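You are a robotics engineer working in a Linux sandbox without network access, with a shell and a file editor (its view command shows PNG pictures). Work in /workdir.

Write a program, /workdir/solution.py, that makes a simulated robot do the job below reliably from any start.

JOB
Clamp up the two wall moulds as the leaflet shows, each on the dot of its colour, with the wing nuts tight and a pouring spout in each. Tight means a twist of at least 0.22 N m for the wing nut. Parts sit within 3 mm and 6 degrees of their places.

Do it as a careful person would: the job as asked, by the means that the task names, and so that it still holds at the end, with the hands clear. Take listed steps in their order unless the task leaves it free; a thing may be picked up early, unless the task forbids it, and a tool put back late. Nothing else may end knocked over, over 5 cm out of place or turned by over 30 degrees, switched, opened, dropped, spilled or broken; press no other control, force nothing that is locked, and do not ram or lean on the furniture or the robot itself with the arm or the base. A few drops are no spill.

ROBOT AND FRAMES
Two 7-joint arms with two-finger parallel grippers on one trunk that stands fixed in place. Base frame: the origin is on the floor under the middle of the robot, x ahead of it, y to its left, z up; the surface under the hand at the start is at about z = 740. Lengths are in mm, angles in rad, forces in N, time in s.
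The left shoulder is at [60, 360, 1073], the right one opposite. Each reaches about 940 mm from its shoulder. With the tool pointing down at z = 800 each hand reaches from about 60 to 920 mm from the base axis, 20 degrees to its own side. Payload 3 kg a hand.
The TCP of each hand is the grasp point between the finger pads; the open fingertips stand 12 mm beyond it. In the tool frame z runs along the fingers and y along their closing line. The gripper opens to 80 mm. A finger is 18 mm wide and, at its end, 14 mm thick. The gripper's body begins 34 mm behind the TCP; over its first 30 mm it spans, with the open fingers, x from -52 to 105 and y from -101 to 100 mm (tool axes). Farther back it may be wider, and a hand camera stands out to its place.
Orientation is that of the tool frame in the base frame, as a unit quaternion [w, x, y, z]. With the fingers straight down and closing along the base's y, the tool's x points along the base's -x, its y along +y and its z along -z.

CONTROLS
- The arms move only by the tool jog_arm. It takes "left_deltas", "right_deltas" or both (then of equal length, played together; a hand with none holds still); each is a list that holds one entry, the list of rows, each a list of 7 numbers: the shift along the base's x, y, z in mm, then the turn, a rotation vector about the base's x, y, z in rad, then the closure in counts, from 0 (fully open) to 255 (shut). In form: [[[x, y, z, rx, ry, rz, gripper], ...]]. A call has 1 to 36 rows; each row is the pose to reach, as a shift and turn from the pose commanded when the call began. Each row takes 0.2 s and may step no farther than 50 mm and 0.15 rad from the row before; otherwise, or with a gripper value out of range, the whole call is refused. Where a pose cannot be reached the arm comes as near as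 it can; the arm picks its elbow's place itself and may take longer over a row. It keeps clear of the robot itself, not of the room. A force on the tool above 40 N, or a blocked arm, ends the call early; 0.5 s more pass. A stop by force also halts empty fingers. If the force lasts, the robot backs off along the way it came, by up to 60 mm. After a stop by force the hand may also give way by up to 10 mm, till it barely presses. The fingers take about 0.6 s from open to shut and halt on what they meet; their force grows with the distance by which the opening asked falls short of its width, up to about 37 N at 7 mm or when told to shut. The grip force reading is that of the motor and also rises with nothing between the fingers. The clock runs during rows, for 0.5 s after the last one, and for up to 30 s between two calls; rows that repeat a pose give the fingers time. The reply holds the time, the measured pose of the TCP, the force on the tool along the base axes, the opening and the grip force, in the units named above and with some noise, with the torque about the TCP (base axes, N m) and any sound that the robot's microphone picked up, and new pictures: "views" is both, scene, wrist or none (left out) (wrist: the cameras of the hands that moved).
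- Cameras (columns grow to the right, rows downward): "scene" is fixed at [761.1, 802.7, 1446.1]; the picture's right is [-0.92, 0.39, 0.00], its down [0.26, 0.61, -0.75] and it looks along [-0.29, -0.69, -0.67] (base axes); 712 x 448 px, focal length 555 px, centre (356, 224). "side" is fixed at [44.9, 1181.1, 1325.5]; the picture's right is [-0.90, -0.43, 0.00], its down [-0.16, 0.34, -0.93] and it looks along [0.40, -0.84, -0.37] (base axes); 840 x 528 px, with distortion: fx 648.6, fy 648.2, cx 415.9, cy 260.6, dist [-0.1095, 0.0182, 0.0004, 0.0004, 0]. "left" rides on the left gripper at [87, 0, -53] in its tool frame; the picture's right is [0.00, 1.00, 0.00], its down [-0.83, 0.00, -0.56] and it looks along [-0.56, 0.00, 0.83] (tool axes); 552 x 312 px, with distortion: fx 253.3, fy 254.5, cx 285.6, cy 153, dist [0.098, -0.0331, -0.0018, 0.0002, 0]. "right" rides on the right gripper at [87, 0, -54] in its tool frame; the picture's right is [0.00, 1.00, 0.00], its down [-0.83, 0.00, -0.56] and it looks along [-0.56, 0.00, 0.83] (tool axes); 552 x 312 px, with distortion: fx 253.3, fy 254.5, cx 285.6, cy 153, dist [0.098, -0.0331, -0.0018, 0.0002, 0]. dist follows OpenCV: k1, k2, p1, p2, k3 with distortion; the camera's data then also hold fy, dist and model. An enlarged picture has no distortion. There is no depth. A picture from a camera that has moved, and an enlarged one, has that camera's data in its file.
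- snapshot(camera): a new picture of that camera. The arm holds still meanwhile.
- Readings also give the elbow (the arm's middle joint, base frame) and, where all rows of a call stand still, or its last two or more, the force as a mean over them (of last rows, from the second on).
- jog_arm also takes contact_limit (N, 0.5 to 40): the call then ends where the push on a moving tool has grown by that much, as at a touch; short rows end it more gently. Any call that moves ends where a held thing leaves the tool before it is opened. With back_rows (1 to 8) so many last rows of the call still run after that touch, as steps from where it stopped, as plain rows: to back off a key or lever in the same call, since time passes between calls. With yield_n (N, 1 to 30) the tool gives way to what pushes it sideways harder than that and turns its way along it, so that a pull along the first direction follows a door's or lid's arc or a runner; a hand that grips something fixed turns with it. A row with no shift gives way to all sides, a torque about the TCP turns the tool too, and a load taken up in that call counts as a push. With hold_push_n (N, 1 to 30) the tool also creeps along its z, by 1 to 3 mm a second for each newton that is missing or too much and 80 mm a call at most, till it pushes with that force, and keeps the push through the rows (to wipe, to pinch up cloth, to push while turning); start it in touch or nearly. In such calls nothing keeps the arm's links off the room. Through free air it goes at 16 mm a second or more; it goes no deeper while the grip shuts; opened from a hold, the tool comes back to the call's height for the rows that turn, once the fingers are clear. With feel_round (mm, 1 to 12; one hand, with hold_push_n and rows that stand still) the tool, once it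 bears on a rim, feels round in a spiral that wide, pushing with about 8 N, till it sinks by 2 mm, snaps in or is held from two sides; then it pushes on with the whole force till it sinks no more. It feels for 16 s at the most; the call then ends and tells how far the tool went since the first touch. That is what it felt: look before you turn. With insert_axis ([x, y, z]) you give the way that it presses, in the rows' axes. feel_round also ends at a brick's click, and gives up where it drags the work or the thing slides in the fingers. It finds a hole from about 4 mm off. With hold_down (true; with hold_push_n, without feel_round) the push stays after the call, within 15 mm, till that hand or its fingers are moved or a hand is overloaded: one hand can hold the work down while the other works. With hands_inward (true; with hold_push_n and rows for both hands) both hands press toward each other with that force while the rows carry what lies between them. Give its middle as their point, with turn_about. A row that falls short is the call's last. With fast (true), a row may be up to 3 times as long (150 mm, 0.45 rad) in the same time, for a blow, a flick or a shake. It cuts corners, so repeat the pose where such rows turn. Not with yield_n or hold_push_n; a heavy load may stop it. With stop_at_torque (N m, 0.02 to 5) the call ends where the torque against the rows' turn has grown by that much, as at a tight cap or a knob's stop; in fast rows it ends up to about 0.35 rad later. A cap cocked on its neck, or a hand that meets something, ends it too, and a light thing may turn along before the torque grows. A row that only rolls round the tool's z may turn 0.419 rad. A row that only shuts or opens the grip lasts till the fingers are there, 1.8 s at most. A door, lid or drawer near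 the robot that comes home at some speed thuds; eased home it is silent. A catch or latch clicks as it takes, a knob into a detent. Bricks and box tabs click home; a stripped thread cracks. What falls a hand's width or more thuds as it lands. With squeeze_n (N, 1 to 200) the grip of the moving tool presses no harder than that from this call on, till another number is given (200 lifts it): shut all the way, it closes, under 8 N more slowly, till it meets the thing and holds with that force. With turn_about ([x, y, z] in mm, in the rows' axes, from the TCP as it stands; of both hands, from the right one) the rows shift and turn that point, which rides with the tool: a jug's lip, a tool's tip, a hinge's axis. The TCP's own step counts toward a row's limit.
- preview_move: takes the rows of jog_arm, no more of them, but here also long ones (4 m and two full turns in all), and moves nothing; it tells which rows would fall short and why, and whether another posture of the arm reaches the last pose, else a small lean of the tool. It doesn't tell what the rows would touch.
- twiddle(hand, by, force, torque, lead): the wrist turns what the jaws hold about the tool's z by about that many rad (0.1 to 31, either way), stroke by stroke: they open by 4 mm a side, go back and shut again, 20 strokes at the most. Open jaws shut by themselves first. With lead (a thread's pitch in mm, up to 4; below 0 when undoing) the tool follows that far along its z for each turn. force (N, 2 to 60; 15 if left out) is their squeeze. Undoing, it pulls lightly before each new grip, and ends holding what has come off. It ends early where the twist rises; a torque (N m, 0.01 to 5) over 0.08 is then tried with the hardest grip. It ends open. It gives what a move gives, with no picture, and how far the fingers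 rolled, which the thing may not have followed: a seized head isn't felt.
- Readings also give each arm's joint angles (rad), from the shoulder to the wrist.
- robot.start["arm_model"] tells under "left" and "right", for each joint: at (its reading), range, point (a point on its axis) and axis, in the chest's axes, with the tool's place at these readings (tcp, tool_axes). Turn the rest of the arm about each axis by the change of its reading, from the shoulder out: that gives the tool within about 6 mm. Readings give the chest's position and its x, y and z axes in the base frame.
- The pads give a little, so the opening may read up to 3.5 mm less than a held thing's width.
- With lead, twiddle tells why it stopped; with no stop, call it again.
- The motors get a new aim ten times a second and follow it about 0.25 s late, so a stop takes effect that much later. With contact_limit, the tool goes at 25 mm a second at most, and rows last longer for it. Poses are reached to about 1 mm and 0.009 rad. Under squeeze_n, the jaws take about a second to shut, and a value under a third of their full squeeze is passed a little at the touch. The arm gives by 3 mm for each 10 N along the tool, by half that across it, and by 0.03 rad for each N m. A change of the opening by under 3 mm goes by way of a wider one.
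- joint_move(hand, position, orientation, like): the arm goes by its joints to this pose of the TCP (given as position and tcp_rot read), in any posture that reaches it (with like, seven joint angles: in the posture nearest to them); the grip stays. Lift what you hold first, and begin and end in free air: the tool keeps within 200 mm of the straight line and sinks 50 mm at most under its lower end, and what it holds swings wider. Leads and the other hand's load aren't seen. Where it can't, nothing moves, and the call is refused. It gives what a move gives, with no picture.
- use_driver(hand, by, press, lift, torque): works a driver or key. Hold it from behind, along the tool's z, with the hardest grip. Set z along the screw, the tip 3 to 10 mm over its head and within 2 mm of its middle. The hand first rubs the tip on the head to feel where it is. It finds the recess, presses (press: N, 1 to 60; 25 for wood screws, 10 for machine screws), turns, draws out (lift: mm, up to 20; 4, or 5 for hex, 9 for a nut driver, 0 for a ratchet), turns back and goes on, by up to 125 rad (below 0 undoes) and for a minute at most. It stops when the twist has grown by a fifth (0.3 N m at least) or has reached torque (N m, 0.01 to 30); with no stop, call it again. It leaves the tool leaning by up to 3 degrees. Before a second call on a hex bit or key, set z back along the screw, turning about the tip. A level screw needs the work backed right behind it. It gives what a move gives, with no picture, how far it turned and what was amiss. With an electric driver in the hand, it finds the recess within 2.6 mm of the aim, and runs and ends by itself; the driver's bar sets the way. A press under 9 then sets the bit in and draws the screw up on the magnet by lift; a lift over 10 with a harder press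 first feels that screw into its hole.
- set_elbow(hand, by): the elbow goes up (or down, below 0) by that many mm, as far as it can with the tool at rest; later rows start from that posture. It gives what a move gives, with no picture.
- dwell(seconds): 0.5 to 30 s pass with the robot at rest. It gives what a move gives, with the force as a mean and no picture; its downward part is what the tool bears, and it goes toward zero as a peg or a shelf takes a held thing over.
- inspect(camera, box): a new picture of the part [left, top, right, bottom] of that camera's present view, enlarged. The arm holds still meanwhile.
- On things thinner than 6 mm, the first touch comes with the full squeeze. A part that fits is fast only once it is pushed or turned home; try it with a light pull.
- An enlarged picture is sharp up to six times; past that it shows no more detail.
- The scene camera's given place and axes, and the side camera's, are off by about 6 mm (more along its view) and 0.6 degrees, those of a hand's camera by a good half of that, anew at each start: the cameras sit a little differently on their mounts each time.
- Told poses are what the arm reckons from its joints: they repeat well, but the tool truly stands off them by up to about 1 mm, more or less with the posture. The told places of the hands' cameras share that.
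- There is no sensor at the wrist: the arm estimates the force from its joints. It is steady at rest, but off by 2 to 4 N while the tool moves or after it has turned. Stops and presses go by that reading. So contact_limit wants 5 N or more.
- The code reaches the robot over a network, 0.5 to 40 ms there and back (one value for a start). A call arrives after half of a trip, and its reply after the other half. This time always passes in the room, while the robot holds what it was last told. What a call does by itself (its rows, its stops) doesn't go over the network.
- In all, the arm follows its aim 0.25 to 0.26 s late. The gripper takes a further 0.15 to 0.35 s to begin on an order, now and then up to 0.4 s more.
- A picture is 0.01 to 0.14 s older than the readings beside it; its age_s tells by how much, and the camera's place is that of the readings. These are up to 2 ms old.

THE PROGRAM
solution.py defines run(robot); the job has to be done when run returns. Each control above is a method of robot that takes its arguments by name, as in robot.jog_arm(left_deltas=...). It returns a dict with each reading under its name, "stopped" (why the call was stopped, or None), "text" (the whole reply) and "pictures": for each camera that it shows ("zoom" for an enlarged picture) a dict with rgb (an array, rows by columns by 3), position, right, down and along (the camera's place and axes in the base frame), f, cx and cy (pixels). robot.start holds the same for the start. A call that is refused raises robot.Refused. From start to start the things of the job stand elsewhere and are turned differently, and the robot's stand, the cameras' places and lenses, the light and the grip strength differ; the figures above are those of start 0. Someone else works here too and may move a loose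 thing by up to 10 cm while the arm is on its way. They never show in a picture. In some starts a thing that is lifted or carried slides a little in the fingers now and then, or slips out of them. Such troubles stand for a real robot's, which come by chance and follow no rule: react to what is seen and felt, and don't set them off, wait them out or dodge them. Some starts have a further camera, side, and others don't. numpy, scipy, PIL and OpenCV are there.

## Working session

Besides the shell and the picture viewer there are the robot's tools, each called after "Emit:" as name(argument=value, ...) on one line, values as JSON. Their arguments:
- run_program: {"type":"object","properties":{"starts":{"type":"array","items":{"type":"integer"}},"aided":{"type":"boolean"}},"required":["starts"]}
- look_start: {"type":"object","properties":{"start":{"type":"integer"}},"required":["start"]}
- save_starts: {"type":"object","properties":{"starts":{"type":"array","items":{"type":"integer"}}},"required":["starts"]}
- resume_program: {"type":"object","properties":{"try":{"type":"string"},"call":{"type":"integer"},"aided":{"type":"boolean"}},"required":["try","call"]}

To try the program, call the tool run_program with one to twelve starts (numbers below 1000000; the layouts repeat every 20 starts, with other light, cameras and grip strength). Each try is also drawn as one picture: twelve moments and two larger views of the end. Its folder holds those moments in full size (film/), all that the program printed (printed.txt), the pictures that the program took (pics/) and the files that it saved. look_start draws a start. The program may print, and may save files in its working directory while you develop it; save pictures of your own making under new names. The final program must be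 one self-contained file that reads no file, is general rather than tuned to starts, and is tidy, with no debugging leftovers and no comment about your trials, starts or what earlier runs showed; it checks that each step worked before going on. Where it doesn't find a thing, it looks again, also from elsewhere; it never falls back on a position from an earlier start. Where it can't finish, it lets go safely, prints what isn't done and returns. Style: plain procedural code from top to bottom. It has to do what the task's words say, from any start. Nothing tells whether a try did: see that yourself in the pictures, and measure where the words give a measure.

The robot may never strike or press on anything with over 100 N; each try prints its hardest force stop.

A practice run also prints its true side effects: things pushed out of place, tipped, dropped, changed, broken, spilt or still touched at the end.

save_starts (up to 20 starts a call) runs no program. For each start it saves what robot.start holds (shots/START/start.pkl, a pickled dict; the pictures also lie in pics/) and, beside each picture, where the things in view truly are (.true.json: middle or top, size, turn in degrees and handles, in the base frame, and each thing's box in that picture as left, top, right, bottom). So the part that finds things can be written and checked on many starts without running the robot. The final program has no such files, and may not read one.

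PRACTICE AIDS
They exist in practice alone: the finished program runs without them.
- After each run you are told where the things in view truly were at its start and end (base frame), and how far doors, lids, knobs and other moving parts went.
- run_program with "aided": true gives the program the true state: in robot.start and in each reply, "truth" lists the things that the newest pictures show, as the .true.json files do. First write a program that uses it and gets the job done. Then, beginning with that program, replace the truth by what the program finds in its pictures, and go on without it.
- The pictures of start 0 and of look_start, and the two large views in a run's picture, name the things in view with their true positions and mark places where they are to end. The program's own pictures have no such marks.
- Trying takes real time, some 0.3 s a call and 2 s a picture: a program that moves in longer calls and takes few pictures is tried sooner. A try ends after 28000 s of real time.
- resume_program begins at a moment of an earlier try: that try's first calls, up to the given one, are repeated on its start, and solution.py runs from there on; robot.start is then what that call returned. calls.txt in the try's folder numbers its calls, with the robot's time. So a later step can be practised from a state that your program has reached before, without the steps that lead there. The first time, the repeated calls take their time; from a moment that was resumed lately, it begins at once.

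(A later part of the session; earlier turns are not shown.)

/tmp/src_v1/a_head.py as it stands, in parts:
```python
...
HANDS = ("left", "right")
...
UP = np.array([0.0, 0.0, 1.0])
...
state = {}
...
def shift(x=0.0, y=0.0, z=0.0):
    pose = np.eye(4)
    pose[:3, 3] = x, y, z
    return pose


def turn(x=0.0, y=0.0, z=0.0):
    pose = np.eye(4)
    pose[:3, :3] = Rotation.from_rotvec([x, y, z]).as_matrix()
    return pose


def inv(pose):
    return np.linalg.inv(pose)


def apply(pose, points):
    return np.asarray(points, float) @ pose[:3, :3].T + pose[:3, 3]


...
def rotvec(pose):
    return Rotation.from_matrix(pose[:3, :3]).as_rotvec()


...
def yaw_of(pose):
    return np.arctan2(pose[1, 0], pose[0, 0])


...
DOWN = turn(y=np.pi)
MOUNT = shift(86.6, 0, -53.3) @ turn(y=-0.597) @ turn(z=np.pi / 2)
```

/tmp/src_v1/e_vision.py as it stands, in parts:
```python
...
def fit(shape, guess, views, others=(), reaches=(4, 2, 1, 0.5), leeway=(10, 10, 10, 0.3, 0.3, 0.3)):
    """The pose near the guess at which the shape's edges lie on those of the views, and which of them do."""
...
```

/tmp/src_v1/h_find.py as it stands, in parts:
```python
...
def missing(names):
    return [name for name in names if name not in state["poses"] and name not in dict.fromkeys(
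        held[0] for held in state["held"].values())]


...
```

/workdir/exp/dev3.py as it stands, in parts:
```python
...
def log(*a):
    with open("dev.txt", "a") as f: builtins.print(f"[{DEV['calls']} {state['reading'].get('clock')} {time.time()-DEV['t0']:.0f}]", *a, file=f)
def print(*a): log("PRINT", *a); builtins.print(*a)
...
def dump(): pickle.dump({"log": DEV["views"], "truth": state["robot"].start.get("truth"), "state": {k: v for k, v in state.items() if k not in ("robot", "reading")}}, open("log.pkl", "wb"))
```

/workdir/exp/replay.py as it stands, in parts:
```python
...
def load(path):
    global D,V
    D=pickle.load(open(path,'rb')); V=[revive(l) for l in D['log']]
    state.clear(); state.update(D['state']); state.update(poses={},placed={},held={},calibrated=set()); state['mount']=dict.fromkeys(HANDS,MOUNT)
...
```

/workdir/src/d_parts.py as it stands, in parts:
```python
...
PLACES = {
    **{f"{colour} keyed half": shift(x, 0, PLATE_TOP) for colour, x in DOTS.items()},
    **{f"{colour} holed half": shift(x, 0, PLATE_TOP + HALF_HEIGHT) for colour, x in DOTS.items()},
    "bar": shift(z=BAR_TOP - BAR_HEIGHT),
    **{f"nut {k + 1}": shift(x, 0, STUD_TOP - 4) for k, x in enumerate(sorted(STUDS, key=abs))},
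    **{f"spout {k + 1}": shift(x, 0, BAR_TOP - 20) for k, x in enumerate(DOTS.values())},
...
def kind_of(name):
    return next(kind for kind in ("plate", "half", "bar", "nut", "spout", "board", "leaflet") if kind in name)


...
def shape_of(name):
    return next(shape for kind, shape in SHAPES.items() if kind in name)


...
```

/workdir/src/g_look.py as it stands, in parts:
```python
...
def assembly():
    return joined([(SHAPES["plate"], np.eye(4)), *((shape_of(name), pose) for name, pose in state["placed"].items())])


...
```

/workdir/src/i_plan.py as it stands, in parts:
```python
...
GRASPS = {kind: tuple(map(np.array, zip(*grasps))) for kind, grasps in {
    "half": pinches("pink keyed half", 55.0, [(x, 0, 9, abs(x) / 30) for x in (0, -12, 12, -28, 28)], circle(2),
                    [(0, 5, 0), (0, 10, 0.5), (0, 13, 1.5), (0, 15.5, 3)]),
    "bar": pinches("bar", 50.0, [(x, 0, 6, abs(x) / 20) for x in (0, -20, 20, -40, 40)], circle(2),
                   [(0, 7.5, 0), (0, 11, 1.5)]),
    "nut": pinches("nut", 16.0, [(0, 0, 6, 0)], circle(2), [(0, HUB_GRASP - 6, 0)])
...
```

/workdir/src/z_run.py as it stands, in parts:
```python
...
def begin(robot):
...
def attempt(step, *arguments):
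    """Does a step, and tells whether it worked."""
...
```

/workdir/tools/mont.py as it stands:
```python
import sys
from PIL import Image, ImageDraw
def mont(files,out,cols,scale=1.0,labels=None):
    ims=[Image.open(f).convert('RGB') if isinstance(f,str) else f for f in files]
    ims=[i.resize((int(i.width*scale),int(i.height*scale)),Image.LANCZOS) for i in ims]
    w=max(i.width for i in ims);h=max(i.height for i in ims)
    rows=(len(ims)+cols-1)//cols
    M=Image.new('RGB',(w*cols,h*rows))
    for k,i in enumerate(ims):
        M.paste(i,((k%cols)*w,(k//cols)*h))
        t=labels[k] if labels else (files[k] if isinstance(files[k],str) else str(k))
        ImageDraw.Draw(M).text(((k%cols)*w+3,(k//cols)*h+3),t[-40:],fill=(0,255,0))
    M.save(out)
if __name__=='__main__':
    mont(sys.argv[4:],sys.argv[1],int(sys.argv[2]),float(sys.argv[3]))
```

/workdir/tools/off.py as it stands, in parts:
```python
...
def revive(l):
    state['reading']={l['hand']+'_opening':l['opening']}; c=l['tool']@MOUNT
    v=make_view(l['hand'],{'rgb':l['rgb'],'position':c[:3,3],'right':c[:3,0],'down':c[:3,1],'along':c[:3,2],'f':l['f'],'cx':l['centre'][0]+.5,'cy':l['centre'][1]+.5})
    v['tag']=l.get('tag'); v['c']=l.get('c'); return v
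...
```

```bash
cd /workdir; ls runs | tail -30; cat tools/ins.py; cat tools/why.sh tools/nuts.sh; cat tools/off.py; cat exp/plan2.py; cat exp/m8.py
```

```text
012_start16
012_start17
012_start18
012_start19
013_start0
014_start12
014_start19
014_start3
014_start6
015_start0
015_start1
015_start10
015_start11
015_start2
015_start3
015_start4
015_start5
015_start6
015_start7
015_start8
015_start9
016_start0
016_start11
016_start6
016_start9
017_start9
018_start2
018_start3
018_start8
018_start9
import sys,re
for d in sys.argv[1:]:
    out=[];on=False
    for l in open(d+'/dev.txt'):
        if '> put_in' in l: on=True; cur=['?']; out.append(cur)
        elif '] > ' in l: on=False
        elif on and '] seat' in l: cur[0]=''.join(w[0] for w in l.split('seat ')[1].split(' change')[0].split())+':'
        elif on and '] feel' in l: cur.append('%.1f'%(float(re.findall(r'left \[(.*?)\]',l)[0].split()[2])-6))
    print(d[5:],' '.join(c[0]+','.join(c[1:]) for c in out))
# why.sh RUN PATTERN BEFORE AFTER
grep -v "reply: \(left\|right\) hand out of reach\|force on the tool changed\|accept survey\|twist \[" $1/dev.txt | grep -B$3 -A$4 "PRINT.*$2" | cut -c1-170
grep "NUT\|strokes\|twist\|> screw" $1/dev.txt | sed -e 's/twist \[.*\] /tw /' -e 's/^\[[^]]*\] //' | awk '/^tw/{t=t" "$2;next} /^strokes/{s=$0; sub(/strokes /,"",s); gsub(/0\./,".",s); if (NF>2) printf "   tw%s | %s\n",t,s; t=""; next} /^NUT/{z=z" "$5; next} /screw/{print "   last tw" t " z" z; z=""; t=""; print} END{print "   last tw" t " z" z}'
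import sys,pickle,numpy as np,cv2,glob,json
sys.path.insert(0,'/workdir/tools')
from mont import mont
from PIL import Image
np.set_printoptions(precision=3,suppress=True,linewidth=170)
for f in sorted(glob.glob('/workdir/src/*.py')): exec(compile(open(f).read(),f,'exec'))
state['mount']={h:MOUNT.copy() for h in HANDS}
def logview(l):
    state['reading']=l['r']; v=make_view(l['hand'],l['pic']); v['tag']=l['tag']; return v
def overlay(view,things,sc=2,others=()):
    im=cv2.resize(view['rgb'],None,fx=sc,fy=sc,interpolation=cv2.INTER_CUBIC)
    for shape,pose in things:
        ch=seen_edges(view,shape,pose,others)
        for u in project(view,apply(pose,shape['points'][ch])):
            cv2.circle(im,tuple(np.round(((u+.5)*sc-.5)*16).astype(int).tolist()),12,(0,255,0),-1,cv2.LINE_AA,4)
    return Image.fromarray(im)
def rectify(view,pose,x0,x1,y0,y1,res,grid=10):
    X,Y=np.meshgrid(np.arange(x0,x1,1/res),np.arange(y1,y0,-1/res))
    im=sample(view['rgb'],project(view,apply(pose,np.dstack([X,Y,0*X])))).copy()
    ov=im.copy()
    for x in range(int(np.ceil(x0/grid))*grid,int(x1),grid):
        cv2.line(ov,(round((x-x0)*res),0),(round((x-x0)*res),9999),(0,255,0),1); cv2.putText(im,str(x),(round((x-x0)*res),22),0,.4,(255,255,0))
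    for y in range(int(np.ceil(y0/grid))*grid,int(y1),grid):
        cv2.line(ov,(0,round((y1-y)*res)),(9999,round((y1-y)*res)),(0,255,0),1); cv2.putText(im,str(y),(0,round((y1-y)*res)),0,.4,(255,255,0))
    return Image.fromarray(cv2.addWeighted(im,.75,ov,.25,0))
def show(pose): return f"{pose[:3,3].round(2)} yaw {np.degrees(yaw_of(pose)):.2f} tilt {np.degrees(tilt_of(pose)):.2f}"
def revive(l):
    state['reading']={l['hand']+'_opening':l['opening']}; c=l['tool']@MOUNT
    v=make_view(l['hand'],{'rgb':l['rgb'],'position':c[:3,3],'right':c[:3,0],'down':c[:3,1],'along':c[:3,2],'f':l['f'],'cx':l['centre'][0]+.5,'cy':l['centre'][1]+.5})
    v['tag']=l.get('tag'); v['c']=l.get('c'); return v
def survey_log(s):
    d=pickle.load(open(f'/workdir/runs/{"011" if s<10 else "012"}_start{s}/log.pkl','rb'))
    return [revive(l) for l in d['log']],d['truth']
exec(open('/workdir/tools/off.py').read())
ims=[]
def why(tools,widths,maps):
    o=(tools[:,2,2]<-.35)&(abs(tools[:,2,1])<.5); body=apply_all(tools,BODY_SKIN)
    b=(headroom(maps[BODY_MARGIN],body)>3)&o; t=on_table(body[:,::7]).all(1)&o
    f=(headroom(maps[1],apply_all(tools,finger_skins(widths+2)))>.4)&o
    r=(solve_arm('left',tools)[1]|solve_arm('right',tools)[1])&o
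    return f"orient {o.sum()} body {b.sum()} table {t.sum()} finger {f.sum()} reach {r.sum()} b&f {(b&f).sum()} b&r {(b&r).sum()} f&r {(f&r).sum()} all {(b&f&r).sum()} best body room {headroom(maps[BODY_MARGIN],body)[f&r].max() if (f&r).any() else None} {headroom(maps[2],body)[f&r].max() if (f&r).any() else None}"
for a in sys.argv[1:]:
    s,n=a.split(':')
    D=pickle.load(open(glob.glob(f'runs/01[56]_start{s}/log.pkl')[0],'rb')); state.clear(); state.update(D['state'])
    for name in PLACES:
        if ''.join(w[0] for w in name.split())==n:
            maps=obstacles(name); G=GRASPS[kind_of(name)]; P=state['poses'][name]
            print(a,show(P),why(P@G[0],G[1],maps))
            H=height_map(all_but()); c=(P[:2,3]-AREA_LOW).astype(int)
            w=np.pad(H,200,mode='edge')[c[0]+60:c[0]+340,c[1]+60:c[1]+340][::-1,::-1]
            ims.append(Image.fromarray(cv2.applyColorMap((np.sqrt((w-740).clip(0,150)/150)*255).astype(np.uint8),cv2.COLORMAP_TURBO)[...,::-1]))
        state['placed'][name]=PLACES[name]@shift(z=-6*('nut' in name)); state['poses'][name]=state['poses']['plate']@state['placed'][name]
mont(ims,'view/a.png',6,1,sys.argv[1:])
exec(open('/workdir/tools/off.py').read())
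import re
for run in sys.argv[1:]:
    D=pickle.load(open(f'runs/{run}/log.pkl','rb')); state.clear(); state.update(D['state']); final=dict(state['placed'])
    L=open(f'runs/{run}/dev.txt').read().split('\n'); print(run)
    for i,l in enumerate(L):
        if 'sight_plate' not in l: continue
        c=int(l[1:].split()[0]); name,n=re.findall(r'> pick \w+ (.*) (\d+)','\n'.join(L[:i]))[-1]
        p=np.array(re.findall(r'plate \[(.*?)\]',l)[0].split(),float); yaw=float(l.split('yaw ')[1].split()[0])
        state['placed']={k:final[k] for k in itertools.takewhile(name.__ne__,PLACES)}
        V=[revive(x) for x in D['log'] if x['call']<=c and x['tag']=='sight_plate'][-2:]
        for v in V: v['near']+=[(shape_of(name),v['tool']@inv(GRASPS[kind_of(name)][0][int(n)]))]
        P,h=fit(assembly(),shift(*p)@turn(z=np.radians(yaw)),V,(),(3,2,1,.6))
        others=[(shape_of(k),P@g) for k,g in state['placed'].items()]
        Q,h2=fit(SHAPES['plate'],P,V,others,(1.5,1,.6,.5))
        tips=np.array([[x,0,72] for x in ((-116,116) if name=='bar' else (PLACES[name][0,3],))])
        parts=[]
        for j,(k,g) in enumerate(state['placed'].items()):
            R,h3=fit(shape_of(k),P@g,V,others[:j]+others[j+1:]+[(SHAPES['plate'],P)],(1.5,1,.6),leeway=(1,1,.3,.003,.003,.02)); 
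            parts.append(f"{''.join(w[0] for w in k.split())} {h3.mean():.2f}/{len(h3)}")
        print(f'{name[:10]:10} q {h.mean():.2f} plate q {h2.mean():.2f}/{len(h2)}', (apply(Q,tips)-apply(P,tips)).round(1).tolist(), apply(Q,tips)[:,0].mean().round(1), *parts)
```

```bash
cd /workdir; python tools/ins.py runs/018_start8 runs/018_start3 runs/018_start9 | head -120
```

```text
018_start8 pkh:-0.8 bkh:-0.2 phh:-0.2 bhh:0.3 b:22.3,22.3,22.3,22.3,22.3,8.3,7.1 b:21.8,22.2,22.1,21.6,22.2,8.2,0.9 n1:1.3 n2:0.7 n3:0.8 s1:0.0 s2:0.8
018_start3 pkh:-0.5 bkh:0.2 phh:0.4 bhh:-0.1 b:-0.2 n1:0.2 ? n2:0.7 n3:-0.2 s1:0.4 s2:1.2
018_start9 pkh:-1.1 bkh:-0.9 phh:-0.3 bhh:0.1 b:0.7 n1:0.2 n2:3.8,0.6 n3:2.7,0.0 s1:-0.1 ? ? s2:0.4
```

```bash
cd /workdir; grep -v "reply" runs/018_start8/dev.txt | awk '/> pick .* bar/{on=1} /> pick .* nut/{on=0} on' | cut -c1-190 | head -90
```

```text
[348 627.0 658] > pick right bar 96
[351 633.8 663] accept last_look bar [590.1  -4.2 763.2] yaw 90.2 tilt 0.2 q 0.98/293 ERR [0.1 0.8 0.2] 0.2 0.2
[353 635.9 665] accept last_look bar [589.7  -4.1 763.4] yaw 90.2 tilt 0.3 q 0.91/180 ERR [-0.3  0.9  0.4] 0.2 0.3
[355 639.8 668] feel False left [ 0.21  0.29 -0.2 ] F [ 1.6 -0.4 -0.6]
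[358 644.1 674] seat bar change [-0.59 -0.04 -0.31] [ 0.1  0.2 -0.1] q [0.76, 0.77] open 49.7
[358 644.1 674] > put_in right
[364 649.3 681] accept sight_plate plate [696.9  -3.8 751.1] yaw -89.8 tilt 0.5 q 0.43/2116 ERR [1.5 1.2 0.1] 0.2 0.5
[367 652.6 686] seat bar change [-0.11 -0.34 -0.13] [-1.5 -0.1 -0. ] q [0.79, 0.8] open 49.7
[369 654.6 689] seat bar change [0.   0.02 0.02] [0.1 0.  0. ] q [0.8, 0.8] open 49.7
[371 658.8 694] feel True left [ 0.03  0.52 28.3 ] F [-0.3  0.6 -0.1]
[374 661.2 698] seat bar change [-0.03 -0.04 -0.02] [-0.2 -0.   0. ] q [0.79, 0.79] open 49.7
[376 663.4 702] seat bar change [0.03 0.04 0.02] [0.1 0.  0. ] q [0.8, 0.8] open 49.7
[378 667.4 706] feel True left [ 0.03 -0.08 28.3 ] F [ 0.  -0.1 -0.3]
[381 669.9 710] seat bar change [-0.02 -0.02 -0.03] [-0.1  0.1  0. ] q [0.77, 0.77] open 49.7
[383 672.1 713] seat bar change [0.   0.06 0.04] [0.3 0.  0. ] q [0.79, 0.79] open 49.7
[385 676.2 720] feel True left [ 0.38 -0.36 28.3 ] F [ 0.9 -0.4  1.3]
[388 678.8 725] seat bar change [-0.02 -0.08 -0.04] [-0.4  0.2  0. ] q [0.76, 0.78] open 49.7
[390 680.8 729] seat bar change [0.   0.02 0.01] [ 0.  0. -0.] q [0.76, 0.76] open 49.7
[392 685.1 734] feel True left [ 0.35 -0.14 28.33] F [-0.4 -0.5  0.3]
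[395 687.7 740] seat bar change [ 0.04 -0.04 -0.01] [-0.2  0.1 -0. ] q [0.75, 0.75] open 49.7
[397 690.0 744] seat bar change [-0.05  0.02 -0.01] [ 0.2 -0.   0. ] q [0.76, 0.76] open 49.7
[399 694.3 749] feel True left [ 0.46  0.37 28.34] F [-0.5  1.2  2. ]
[402 696.8 755] seat bar change [ 0.01 -0.03 -0.01] [-0.2  0.   0. ] q [0.79, 0.79] open 49.7
[404 699.1 759] seat bar change [0.   0.05 0.01] [ 0.2  0.  -0. ] q [0.76, 0.76] open 49.7
[406 706.3 770] feel True left [ 0.05 -0.03 14.26] F [-0.7 -2.  -1. ]
[407 708.1 772] feel True left [-0.25 -0.23 13.06] F [ 0.   0.3 -1.1]
[408 709.8 775] PRINT Setback: the bar does not go into its place
[408 709.8 775] > recover 1
[409 711.4 777] > put_in right
[414 716.2 785] accept sight_plate plate [695.6  -3.9 751.6] yaw -89.5 tilt 0.4 q 0.43/2033 ERR [0.6 0.9 0.6] 0.5 0.4
[417 719.6 790] seat bar change [ 0.06 -0.03 -0.06] [-0.1 -0.4  0. ] q [0.79, 0.79] open 49.7
[419 721.7 793] seat bar change [-0.02  0.05  0.04] [0.2 0.  0. ] q [0.78, 0.78] open 49.7
[421 726.0 798] feel True left [-0.  -0.2 27.8] F [-1.1 -0.2  0.5]
[425 729.3 803] seat bar change [-0.06 -0.05 -0.05] [-0.2  0.7  0. ] q [0.78, 0.79] open 49.7
[427 731.6 808] seat bar change [0.85 0.03 0.04] [0.1 0.  0. ] q [0.72, 0.72] open 49.7
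[429 735.8 814] feel True left [ 0.43 -0.79 28.2 ] F [0.1 0.7 1.6]
[433 739.1 819] seat bar change [-0.92 -0.03 -0.05] [-0.1  0.4  0. ] q [0.78, 0.78] open 49.7
[435 741.2 823] seat bar change [-0.03  0.06  0.03] [ 0.2  0.  -0. ] q [0.78, 0.79] open 49.7
[437 745.2 828] feel True left [-0.12 -0.63 28.06] F [-1.   0.8  1.2]
[441 748.5 833] seat bar change [ 0.01 -0.05 -0.04] [-0.2  0.3  0. ] q [0.75, 0.75] open 49.7
[443 750.7 836] seat bar change [-0.05  0.05  0.04] [0.3 0.  0. ] q [0.8, 0.8] open 49.7
[445 755.2 841] feel True left [ 0.3  -0.2  27.64] F [-1.  -0.1 -0.6]
[449 758.6 846] seat bar change [-0.08 -0.01 -0.01] [-0.1  0.7  0. ] q [0.77, 0.77] open 49.7
[451 760.6 850] seat bar change [ 0.01 -0.   -0.01] [0. 0. 0.] q [0.78, 0.78] open 49.7
[453 764.8 854] feel True left [ 0.2   0.05 28.18] F [-0.7  1.   1.1]
[457 768.1 859] seat bar change [-0.01 -0.01 -0.03] [-0.   0.1 -0. ] q [0.79, 0.79] open 49.7
[459 770.3 862] seat bar change [0.   0.05 0.03] [0.2 0.  0. ] q [0.78, 0.78] open 49.7
[461 777.2 870] feel True left [-0.04 -0.01 14.17] F [-1.8 -1.   0.2]
[462 780.5 875] feel True left [-0.04 -0.01  6.87] F [2.9 0.  0.8]
[464 784.3 878] > check_placed bar
[469 791.5 886] accept look_again bar [695.1  -4.9 800.2] yaw 90.4 tilt 0.3 q 0.90/689 ERR [ 0.1  0.1 -0.8] 0.4 0.3
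[469 791.5 886] accept check_placed plate [695.8  -4.3 750.1] yaw -89.7 tilt 0.4 q 0.32/2222 ERR [ 1.   0.7 -0.9] 0.3 0.4
[469 791.5 886] miss bar 1.58
[469 791.5 886] > fetch nut 1
```

```bash
cd /workdir; cat > exp/m9.py <<'E'
exec(open('/workdir/tools/off.py').read())
import re
for run in sys.argv[1:]:
    D=pickle.load(open(f'runs/{run}/log.pkl','rb')); state.clear(); state.update(D['state']); final=dict(state['placed'])
    L=open(f'runs/{run}/dev.txt').read().split('\n'); print(run)
    for h in HANDS:
        E=inv(MOUNT)@state['mount'][h]; print(h,E[:3,3],np.degrees(rotvec(E)))
    def pose_in(l): return shift(*np.array(re.findall(r'plate \[(.*?)\]',l)[0].split(),float))@turn(z=np.radians(float(l.split('yaw ')[1].split()[0])))
    last=0
    for i,l in enumerate(L):
        if not re.search('accept (sight_plate|calibrate)',l): continue
        c=int(l[1:].split()[0]); tag=l.split('accept ')[1].split()[0]
        V=[revive(x) for x in D['log'] if last<x['call']<=c and x['tag']==tag]; last=c
        name='-'; state['placed']={}
        if tag=='sight_plate':
            V=V[-2:]
            name,n=re.findall(r'> pick \w+ (.*) (\d+)','\n'.join(L[:i]))[-1]
            if 'nut' in name: break
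            state['placed']={k:final[k] for k in itertools.takewhile(name.__ne__,PLACES)}
            for v in V: v['near']+=[(shape_of(name),v['tool']@inv(GRASPS[kind_of(name)][0][int(n)]))]
        P0=pose_in(l)
        for v in V:
            P,h=fit(assembly(),P0,[v],(),(3,2,1,.6,.5))
            t=np.degrees(np.cross(UP,P[:3,2]))
            print(f"{name[:10]:10} {v['hand'][0]} tool {(v['tool']-P0)[:3,3].round()} y{np.degrees(yaw_of(v['tool']@DOWN)):5.0f} q {h.mean():.2f}/{len(h)} tip {apply(P,[0,0,72]).round(1)} yaw {np.degrees(yaw_of(P)):.2f} tilt {t[:2].round(2)}")
E
python exp/m9.py 018_start8
```

```text
018_start8
left [-1.137  1.049 -3.978] [ 0.074 -0.068  0.223]
right [-0.032 -1.227 -0.177] [ 0.094 -0.309  0.047]
-          l tool [  2.  67. 147.] y   80 q 0.66/839 tip [695.3  -4.9 824.5] yaw -90.42 tilt [-0.16  0.32]
-          l tool [ -3. 127. 133.] y   -0 q 0.55/1254 tip [694.7  -5.  823.3] yaw -90.45 tilt [-0.29 -0.3 ]
-          l tool [-18.   4. 262.] y    0 q 0.66/1472 tip [694.8  -5.3 823.5] yaw -90.35 tilt [-0.04  0.02]
-          l tool [  5.   9. 136.] y    3 q 0.59/1222 tip [694.7  -5.  823.9] yaw -90.33 tilt [-0.06  0.24]
-          l tool [  2.  51. 148.] y  -92 q 0.66/873 tip [694.9  -4.8 824. ] yaw -90.26 tilt [-0.42 -0.16]
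-          l tool [-47.  30. 237.] y -166 q 0.64/1337 tip [694.7  -5.5 824. ] yaw -90.32 tilt [ 0.   -0.02]
-          l tool [-25.  67. 145.] y -166 q 0.64/1265 tip [694.6  -4.6 824.2] yaw -90.37 tilt [-0.18 -0.17]
-          r tool [  0. -64. 148.] y  -80 q 0.65/865 tip [694.8  -4.4 823.3] yaw -89.74 tilt [0.04 0.11]
-          r tool [  -5. -125.  134.] y   -0 q 0.49/1200 tip [695.   -4.2 823.3] yaw -89.74 tilt [ 0.03 -0.04]
-          r tool [-20.  -2. 261.] y    0 q 0.60/1446 tip [694.9  -4.2 823.2] yaw -89.71 tilt [0.11 0.11]
-          r tool [ 11.  -2. 135.] y   -3 q 0.55/1219 tip [695.1  -4.1 823. ] yaw -89.79 tilt [0.05 0.29]
-          r tool [  0. -48. 148.] y   92 q 0.65/859 tip [694.9  -4.5 823.5] yaw -89.84 tilt [0.2  0.01]
-          r tool [-49. -30. 237.] y  166 q 0.60/1342 tip [694.9  -4.  823.6] yaw -89.75 tilt [0.04 0.07]
-          r tool [-27. -65. 145.] y  166 q 0.65/1267 tip [694.7  -4.3 823.5] yaw -89.76 tilt [ 0.07 -0.17]
pink keyed l tool [ 90.  59. 103.] y  -90 q 0.63/670 tip [695.3  -3.7 824.7] yaw -90.40 tilt [0.   0.04]
pink keyed l tool [-89.  59. 102.] y  -90 q 0.60/628 tip [694.8  -4.8 824.6] yaw -90.34 tilt [-0.26 -0.21]
blue keyed r tool [-89. -59.  98.] y   90 q 0.57/597 tip [694.   -3.3 824.5] yaw -89.28 tilt [ 0.12 -0.15]
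blue keyed r tool [ 90. -59.  97.] y   90 q 0.55/622 tip [694.9  -4.8 823.7] yaw -89.81 tilt [-0.1  -0.34]
pink holed r tool [-88.  46. 126.] y   90 q 0.49/919 tip [695.8  -4.8 823.6] yaw -89.91 tilt [0.15 0.02]
pink holed r tool [  1.  91. 125.] y   90 q 0.68/585 tip [696.2  -4.1 823.2] yaw -89.88 tilt [-0.34  0.67]
blue holed r tool [-89. -61. 120.] y   90 q 0.48/874 tip [695.9  -3.9 822.6] yaw -89.81 tilt [ 0.5  -0.17]
blue holed r tool [  1. -61. 120.] y   90 q 0.59/718 tip [695.2  -3.7 822.3] yaw -89.92 tilt [-0.07  0.04]
bar        r tool [-135.  -41.  131.] y   90 q 0.46/1184 tip [696.2  -3.8 823.3] yaw -89.49 tilt [ 0.48 -0.29]
bar        r tool [-136.   50.  132.] y   90 q 0.46/925 tip [696.9  -4.2 822.2] yaw -89.52 tilt [ 0.53 -0.38]
bar        r tool [-133.  -41.  132.] y   90 q 0.45/1140 tip [695.6  -4.4 823.5] yaw -89.34 tilt [ 0.46 -0.11]
bar        r tool [-134.   49.  132.] y   90 q 0.43/896 tip [696.3  -4.  823. ] yaw -89.50 tilt [ 0.43 -0.18]
```

```bash
cd /workdir; sed -n 368,373p runs/018_start8/calls.txt | cut -c1-160; cat > solution.py <<'E'
import numpy as np
def run(robot):
    R={'r':robot.start}
    def jog(rows,**k):
        R['r']=robot.jog_arm(right_deltas=[[list(map(float,r))+[255] for r in rows]],**k); return R['r']
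    def tell(tag):
        r=R['r']; print(tag,r['clock'],r['right_position'],r['right_wrist_force'],r['right_opening'],r.get('stopped'),[l for l in r.get('text','').split('\n') if not l.startswith(('left','right_','right j','chest','clock','stops'))])
    tell('start'); p0=np.array(robot.start['right_position'])+[0,0,4]
    def truth():
        r=robot.snapshot(camera='scene'); print([(t['name'][:12],t['centre'],t['yaw'],t['tilt']) for t in r['truth'] if 'tilt' in t and ('plate' in t['name'] or 'bar' in t['name'])])
    truth()
    for dx,dy,dyaw,w in ((0,0,0,4),(-4,0,0,4),(-2,2.5,0,4),(0,0,0.007,4),(0,0,0.007,4),(-1,1,-0.021,3)):
        d=p0+[dx,dy,0]-R['r']['right_position']
        jog([[0,0,d[2]*k/6,0,0,0] for k in range(1,7)]+[[*d,0,0,dyaw]]*3)
        jog([[0,0,-k,0,0,0] for k in range(1,33)],contact_limit=8); tell('touch')
        jog([[0]*6]*3,hold_push_n=10,feel_round=w,insert_axis=[0,0,-1]); tell('round')
        jog([[0,0,-k,0,0,0] for k in range(1,30)],contact_limit=8); tell('then')
        truth()
E
```

```text
368 654.6 s jog_arm
369 654.7 s inspect
370 656.2 s jog_arm
371 658.8 s jog_arm
372 659.9 s jog_arm
373 661.2 s jog_arm
```

Emit:
resume_program(try="018_start8", call=371, aided=true)

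```text
start 8: the program ran to its end; ended at 734 s after 31 calls; force stops 0; side effects: mould bar is still touched; picture: runs/019_start8/film.png
truly, at the start (base frame, mm): clamp plate middle [695.0, -5.0, 787.0], turned -90.0 degrees; keyed mould half middle [700.0, 334.0, 760.0], turned -6.0 degrees; holed mould half middle [478.0, 213.0, 755.0], turned 90.0 degrees; pouring spout middle [786.0, 140.0, 774.0], turned 144.0 degrees; keyed mould half middle [652.0, -276.0, 762.0], turned -169.0 degrees; holed mould half middle [520.0, -389.0, 749.0], turned -121.0 degrees; pouring spout middle [653.0, 251.0, 774.0], turned -1.0 degrees; clamp bar middle [590.0, -5.0, 769.0], turned -90.0 degrees; wing nut middle [773.0, -64.0, 761.0], turned -127.0 degrees; wing nut middle [478.0, 7.0, 747.0], turned 91.0 degrees; wing nut middle [747.0, -349.0, 750.0], turned -48.0 degrees; moulding work board middle [655.0, -5.0, 758.0], turned -90.0 degrees
truly, at the end (base frame, mm): clamp plate middle [695.0, -5.0, 787.0], turned -90.0 degrees; keyed mould half middle [695.0, 54.0, 776.0], turned -90.0 degrees; holed mould half middle [696.0, 53.0, 792.0], turned 90.0 degrees; pouring spout middle [786.0, 140.0, 774.0], turned 144.0 degrees; keyed mould half middle [695.0, -63.0, 776.0], turned -90.0 degrees; holed mould half middle [696.0, -63.0, 792.0], turned -90.0 degrees; pouring spout middle [653.0, 251.0, 774.0], turned -1.0 degrees; clamp bar middle [695.0, -4.0, 815.0], turned -90.0 degrees; wing nut middle [440.0, -61.0, 750.0], turned -144.0 degrees; wing nut middle [478.0, 7.0, 747.0], turned 91.0 degrees; wing nut middle [747.0, -349.0, 750.0], turned -48.0 degrees; moulding work board middle [655.0, -5.0, 758.0], turned -90.0 degrees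; moulding leaflet middle [926.0, 12.0, 873.0], turned -90.0 degrees; red lead middle [621.0, 624.0, 742.0]; white lead middle [621.0, 658.0, 742.0]; yellow lead middle [669.0, 607.0, 742.0]
.0], -90.0, 0)]
touch 717.5 [696.3, -43.7, 835.6] [-0.4, 0.2, 1.1] 49.7 stopped in row 8 (right hand): the force on the tool changed by as much as was asked; the commanded pose now lies on the row's line, as far along as the tool got ["stopped in row 8 (right hand): the force on the tool changed by as much as was asked; the commanded pose now lies on the row's line, as far along as the tool got"]
round 721.1 [695.5, -44.3, 816.1] [0.2, -0.6, 0.3] 49.7 stopped in row 3 (right hand): it sank and bears again, or is held from two sides; the commanded pose is now the measured one ['the right tool went since the first touch: [-1.0, -0.7, -19.4]', 'stopped in row 3 (right hand): it sank and bears again, or is held from two sides; the commanded pose is now the measured one']
then 722.8 [695.5, -44.4, 816.1] [0.1, -0.1, 0.9] 49.7 stopped in row 6 (right hand): the force on the tool changed by as much as was asked; the commanded pose now lies on the row's line, as far along as the tool got ["stopped in row 6 (right hand): the force on the tool changed by as much as was asked; the commanded pose now lies on the row's line, as far along as the tool got"]
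[('clamp plate', [695.0, -5.0, 787.0], -90.0, 0), ('clamp bar', [696.0, -5.0, 811.0], -90.0, 2)]
touch 727.5 [696.1, -42.4, 836.0] [2.5, 0.1, 1.8] 49.7 stopped in row 9 (right hand): the force on the tool changed by as much as was asked; the commanded pose now lies on the row's line, as far along as the tool got ["stopped in row 9 (right hand): the force on the tool changed by as much as was asked; the commanded pose now lies on the row's line, as far along as the tool got"]
round 732.0 [694.4, -43.4, 821.9] [1.0, -0.4, 2.6] 49.7 stopped in row 3 (right hand): it sank and bears again, or is held from two sides; the commanded pose is now the measured one ['the right tool went since the first touch: [-1.9, -0.6, -13.8]', 'stopped in row 3 (right hand): it sank and bears again, or is held from two sides; the commanded pose is now the measured one']
then 733.7 [694.4, -43.4, 821.9] [0.4, -1.2, -0.2] 49.7 stopped in row 5 (right hand): the force on the tool changed by as much as was asked; the commanded pose now lies on the row's line, as far along as the tool got ["stopped in row 5 (right hand): the force on the tool changed by as much as was asked; the commanded pose now lies on the row's line, as far along as the tool got"]
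[('clamp plate', [695.0, -5.0, 787.0], -90.0, 0), ('clamp bar', [695.0, -4.0, 815.0], -90.0, 0)]
```

```bash
cd /workdir; sed -e 's/stopped in row [0-9]* (right hand): //g' -e 's/the force on the tool changed[^"[]*//g' -e 's/; the commanded pose is now the measured one//g' runs/019_start8/printed.txt | cut -c1-200
```

```text
start 658.8 [696.7, -43.8, 836.3] [-0.3, 0.6, -0.1] 49.7 [""]
[('clamp plate', [695.0, -5.0, 787.0], -90.0, 0), ('clamp bar', [697.0, -5.0, 829.0], -90.0, 2)]
touch 666.1 [695.6, -44.1, 822.2] [-0.5, 2.2, 0.9] 49.7 [""]
round 669.4 [694.4, -44.8, 814.1] [-0.6, 0.4, 0.0] 49.7 it sank and bears again, or is held from two sides ['the right tool went since the first touch: [-1.0, -0.8, -8.1]', 'it sank and bears again, o
then 671.1 [694.4, -44.8, 814.1] [0.7, 0.3, -0.1] 49.7 [""]
[('clamp plate', [695.0, -5.0, 787.0], -90.0, 0), ('clamp bar', [695.0, -5.0, 807.0], -90.0, 0)]
touch 678.6 [694.1, -44.1, 822.3] [2.2, 1.5, 0.5] 49.7 [""]
round 685.9 [694.3, -44.4, 819.2] [0.1, 0.5, 1.6] 49.7 it sank and bears again, or is held from two sides ['the right tool went since the first touch: [0.3, -0.4, -2.9]', 'it sank and bears again, or 
then 687.6 [694.4, -44.4, 819.2] [1.1, 0.2, -0.1] 49.7 [""]
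[('clamp plate', [695.0, -5.0, 787.0], -90.0, 0), ('clamp bar', [695.0, -5.0, 811.0], -90.0, 2)]
touch 695.1 [695.1, -43.1, 822.1] [-1.8, -1.9, 1.6] 49.7 [""]
round 699.6 [694.3, -44.5, 813.7] [-0.7, 1.2, 1.5] 49.7 it sank and bears again, or is held from two sides ['the right tool went since the first touch: [-0.7, -1.5, -8.0]', 'it sank and bears again, o
then 701.3 [694.3, -44.5, 813.7] [-0.1, -0.5, 0.3] 49.7 [""]
[('clamp plate', [695.0, -5.0, 787.0], -90.0, 0), ('clamp bar', [694.0, -5.0, 807.0], -90.0, 0)]
touch 706.1 [697.5, -43.7, 835.8] [1.2, 0.4, 1.4] 49.7 [""]
round 711.2 [694.8, -44.2, 813.9] [1.3, 0.5, 3.0] 49.7 it sank and bears again, or is held from two sides ['the right tool went since the first touch: [-2.6, -0.4, -22.0]', 'it sank and bears again, o
then 712.9 [694.8, -44.2, 813.9] [-0.9, 0.5, 0.5] 49.7 [""]
[('clamp plate', [695.0, -5.0, 787.0], -90.0, 0), ('clamp bar', [695.0, -5.0, 807.0], -90.0, 0)]
touch 717.5 [696.3, -43.7, 835.6] [-0.4, 0.2, 1.1] 49.7 [""]
round 721.1 [695.5, -44.3, 816.1] [0.2, -0.6, 0.3] 49.7 it sank and bears again, or is held from two sides ['the right tool went since the first touch: [-1.0, -0.7, -19.4]', 'it sank and bears again, 
then 722.8 [695.5, -44.4, 816.1] [0.1, -0.1, 0.9] 49.7 [""]
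[('clamp plate', [695.0, -5.0, 787.0], -90.0, 0), ('clamp bar', [696.0, -5.0, 811.0], -90.0, 2)]
touch 727.5 [696.1, -42.4, 836.0] [2.5, 0.1, 1.8] 49.7 [""]
round 732.0 [694.4, -43.4, 821.9] [1.0, -0.4, 2.6] 49.7 it sank and bears again, or is held from two sides ['the right tool went since the first touch: [-1.9, -0.6, -13.8]', 'it sank and bears again, 
then 733.7 [694.4, -43.4, 821.9] [0.4, -1.2, -0.2] 49.7 [""]
[('clamp plate', [695.0, -5.0, 787.0], -90.0, 0), ('clamp bar', [695.0, -4.0, 815.0], -90.0, 0)]
```

```bash
cd /workdir; cat exp/plan1.py; cat exp/replay.py; sed -i 's/state.update(D\[.state.\])$/state.update(D["state"]); state["misgivings"]={n:0 for n in PLACES}/' exp/plan2.py; sed -i 's/01\[56\]_start/015_start/' exp/plan2.py; python exp/plan2.py 2:pkh 7:pkh 9:bkh 8:phh
```

```text
import time; t0=time.time()
exec(open('/workdir/tools/off.py').read())
print('import',time.time()-t0,{k:len(g[0]) for k,g in GRASPS.items()})
for s in sys.argv[1:]:
    D=pickle.load(open(glob.glob(f'runs/01[56]_start{s}/log.pkl')[0],'rb')); state.clear(); state.update(D['state'])
    out=[]
    for name in PLACES: state['poses'][name]=settled(name,state['poses'][name])
    early={n:graspable(n,obstacles(n)) for n in PLACES}
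    for name in PLACES:
        t0=time.time(); r=plan(name); tag=''.join(w[0] for w in name.split()); G=GRASPS[kind_of(name)]
        if r is None: out.append(f"{tag}:NONE(now {graspable(name,obstacles(name))} early {early[name]})")
        elif r[2]: 
            out.append(f'\n    {tag}:')
            for it in range(5):
                if not r or not r[2]: break
                T=state['poses'][name]@G[0][r[1]]; k=[r[1]]
                c=grasp_costs(r[2][0],(G[0][k],G[1][k],0),obstacles(name))[0][HANDS.index(r[0]),:,0]+r[2][1]; P=r[2][0][c.argmin()]
                out.append(f"{r[0][0]} w{G[1][r[1]]:.0f} tilt {180-np.degrees(tilt_of(T)):.0f} > {180-np.degrees(tilt_of(P@G[0][r[1]])):.0f} part {np.degrees(tilt_of(P)):.0f} at {P[:3,3].round()} ({time.time()-t0:.0f}s);")
                state['poses'][name]=settled(name,levelled(name,P)); r=plan(name)
        state['placed'][name]=PLACES[name]@shift(z=-6*('nut' in name)); state['poses'][name]=state['poses']['plate']@state['placed'][name]
    print(s,' '.join(out))
exec(open('/workdir/tools/off.py').read())
import time,os
def truth_near(name, pose):
    key = "keyed" if "keyed" in name else "holed" if "holed" in name else kind_of(name); c = middle_of(name, pose)
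    C = [t for t in D['truth'] if key in t["name"] and "tilt" in t]
    if not C: return ""
    t = min(C, key=lambda t: norm(c - t["centre"]))
    return f"ERR {(c - t['centre']).round(1)} {wrap(np.degrees(yaw_of(pose)) - t['yaw'], 360 if key in ('keyed', 'plate') else 180):.1f} {np.degrees(tilt_of(pose)) - t['tilt']:.1f}"
def load(path):
    global D,V
    D=pickle.load(open(path,'rb')); V=[revive(l) for l in D['log']]
    state.clear(); state.update(D['state']); state.update(poses={},placed={},held={},calibrated=set()); state['mount']=dict.fromkeys(HANDS,MOUNT)
def look(hand,point,distance,half,yaw=0,lean=0,side=0):
    f=sys._getframe(1)
    while f.f_code.co_name in ('<listcomp>','look_twice'): f=f.f_back
    tag=f.f_code.co_name
    if tag in('calibrate','survey'):
        C=[v for v in V if v['tag'] in (tag,'<listcomp>' if tag=='survey' else 0) and not v.get('used') and (v['hand']==hand or tag=='survey')]
        if not C: return []
        C[0]['used']=1; LAST[:]=C[:1]; return C[:1]
    C=[v for v in V if v['tag']==tag and norm((v['c']-point)[:2])<20]
    k=int(side*SIDE[hand]<0); C=sorted(C,key=lambda v:norm((v['c']-point)[:2]).round(1))[k:k+1]; LAST[:]=C or LAST
    if not C: print('   no logged view at',point)
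    return C
LAST=[]
_accept=accept
def accept(name,fits,least):
    ok=_accept(name,fits,least)
    if fits:
        b=max(fits,key=merit); print(f'{time.time()-T0:5.1f}',"accept" if ok else "REJECT", name, show(b[0]), f"q {b[1].mean():.2f}/{len(b[1])}", truth_near(name, b[0]))
        if LAST and name in PLACES: IMS.append(overlay(LAST[0],[(shape_of(name),b[0])],1))
    return ok
IMS=[];T0=time.time()
if __name__=='__main__' and len(sys.argv)>2:
    for s in sys.argv[2:]:
        print('==',s); T0=time.time(); load(f'runs/{sys.argv[1]}_start{s}/log.pkl')
        try: survey()
        except Trouble as e: print(e)
        print('missing',missing(PLACES))
    mont(IMS,'view/a.png',5,.7)
2:pkh [814.71 359.56 747.25] yaw -91.57 tilt 17.46 orient 288 body 71 table 288 finger 86 reach 0 b&f 30 b&r 0 f&r 0 all 0 best body room None None
7:pkh [879.84 303.45 750.3 ] yaw -80.41 tilt 0.39 orient 288 body 139 table 288 finger 208 reach 0 b&f 113 b&r 0 f&r 0 all 0 best body room None None
9:bkh [ 849.81 -180.6   750.33] yaw 100.75 tilt 0.33 orient 288 body 122 table 288 finger 208 reach 0 b&f 98 b&r 0 f&r 0 all 0 best body room None None
8:phh [480.58 212.88 744.91] yaw 89.52 tilt 12.35 orient 288 body 209 table 288 finger 0 reach 288 b&f 0 b&r 209 f&r 0 all 0 best body room None None
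```

```bash
cd /workdir; cat > exp/e10.py <<'E'

def run(robot):
    begin(robot)
    try: attempt(survey); print("missing", missing(PLACES))
    finally: dump()
E
cat src/*.py exp/dev3.py exp/e10.py > solution.py; python -c "import solution"
```

```text
(no output)
```

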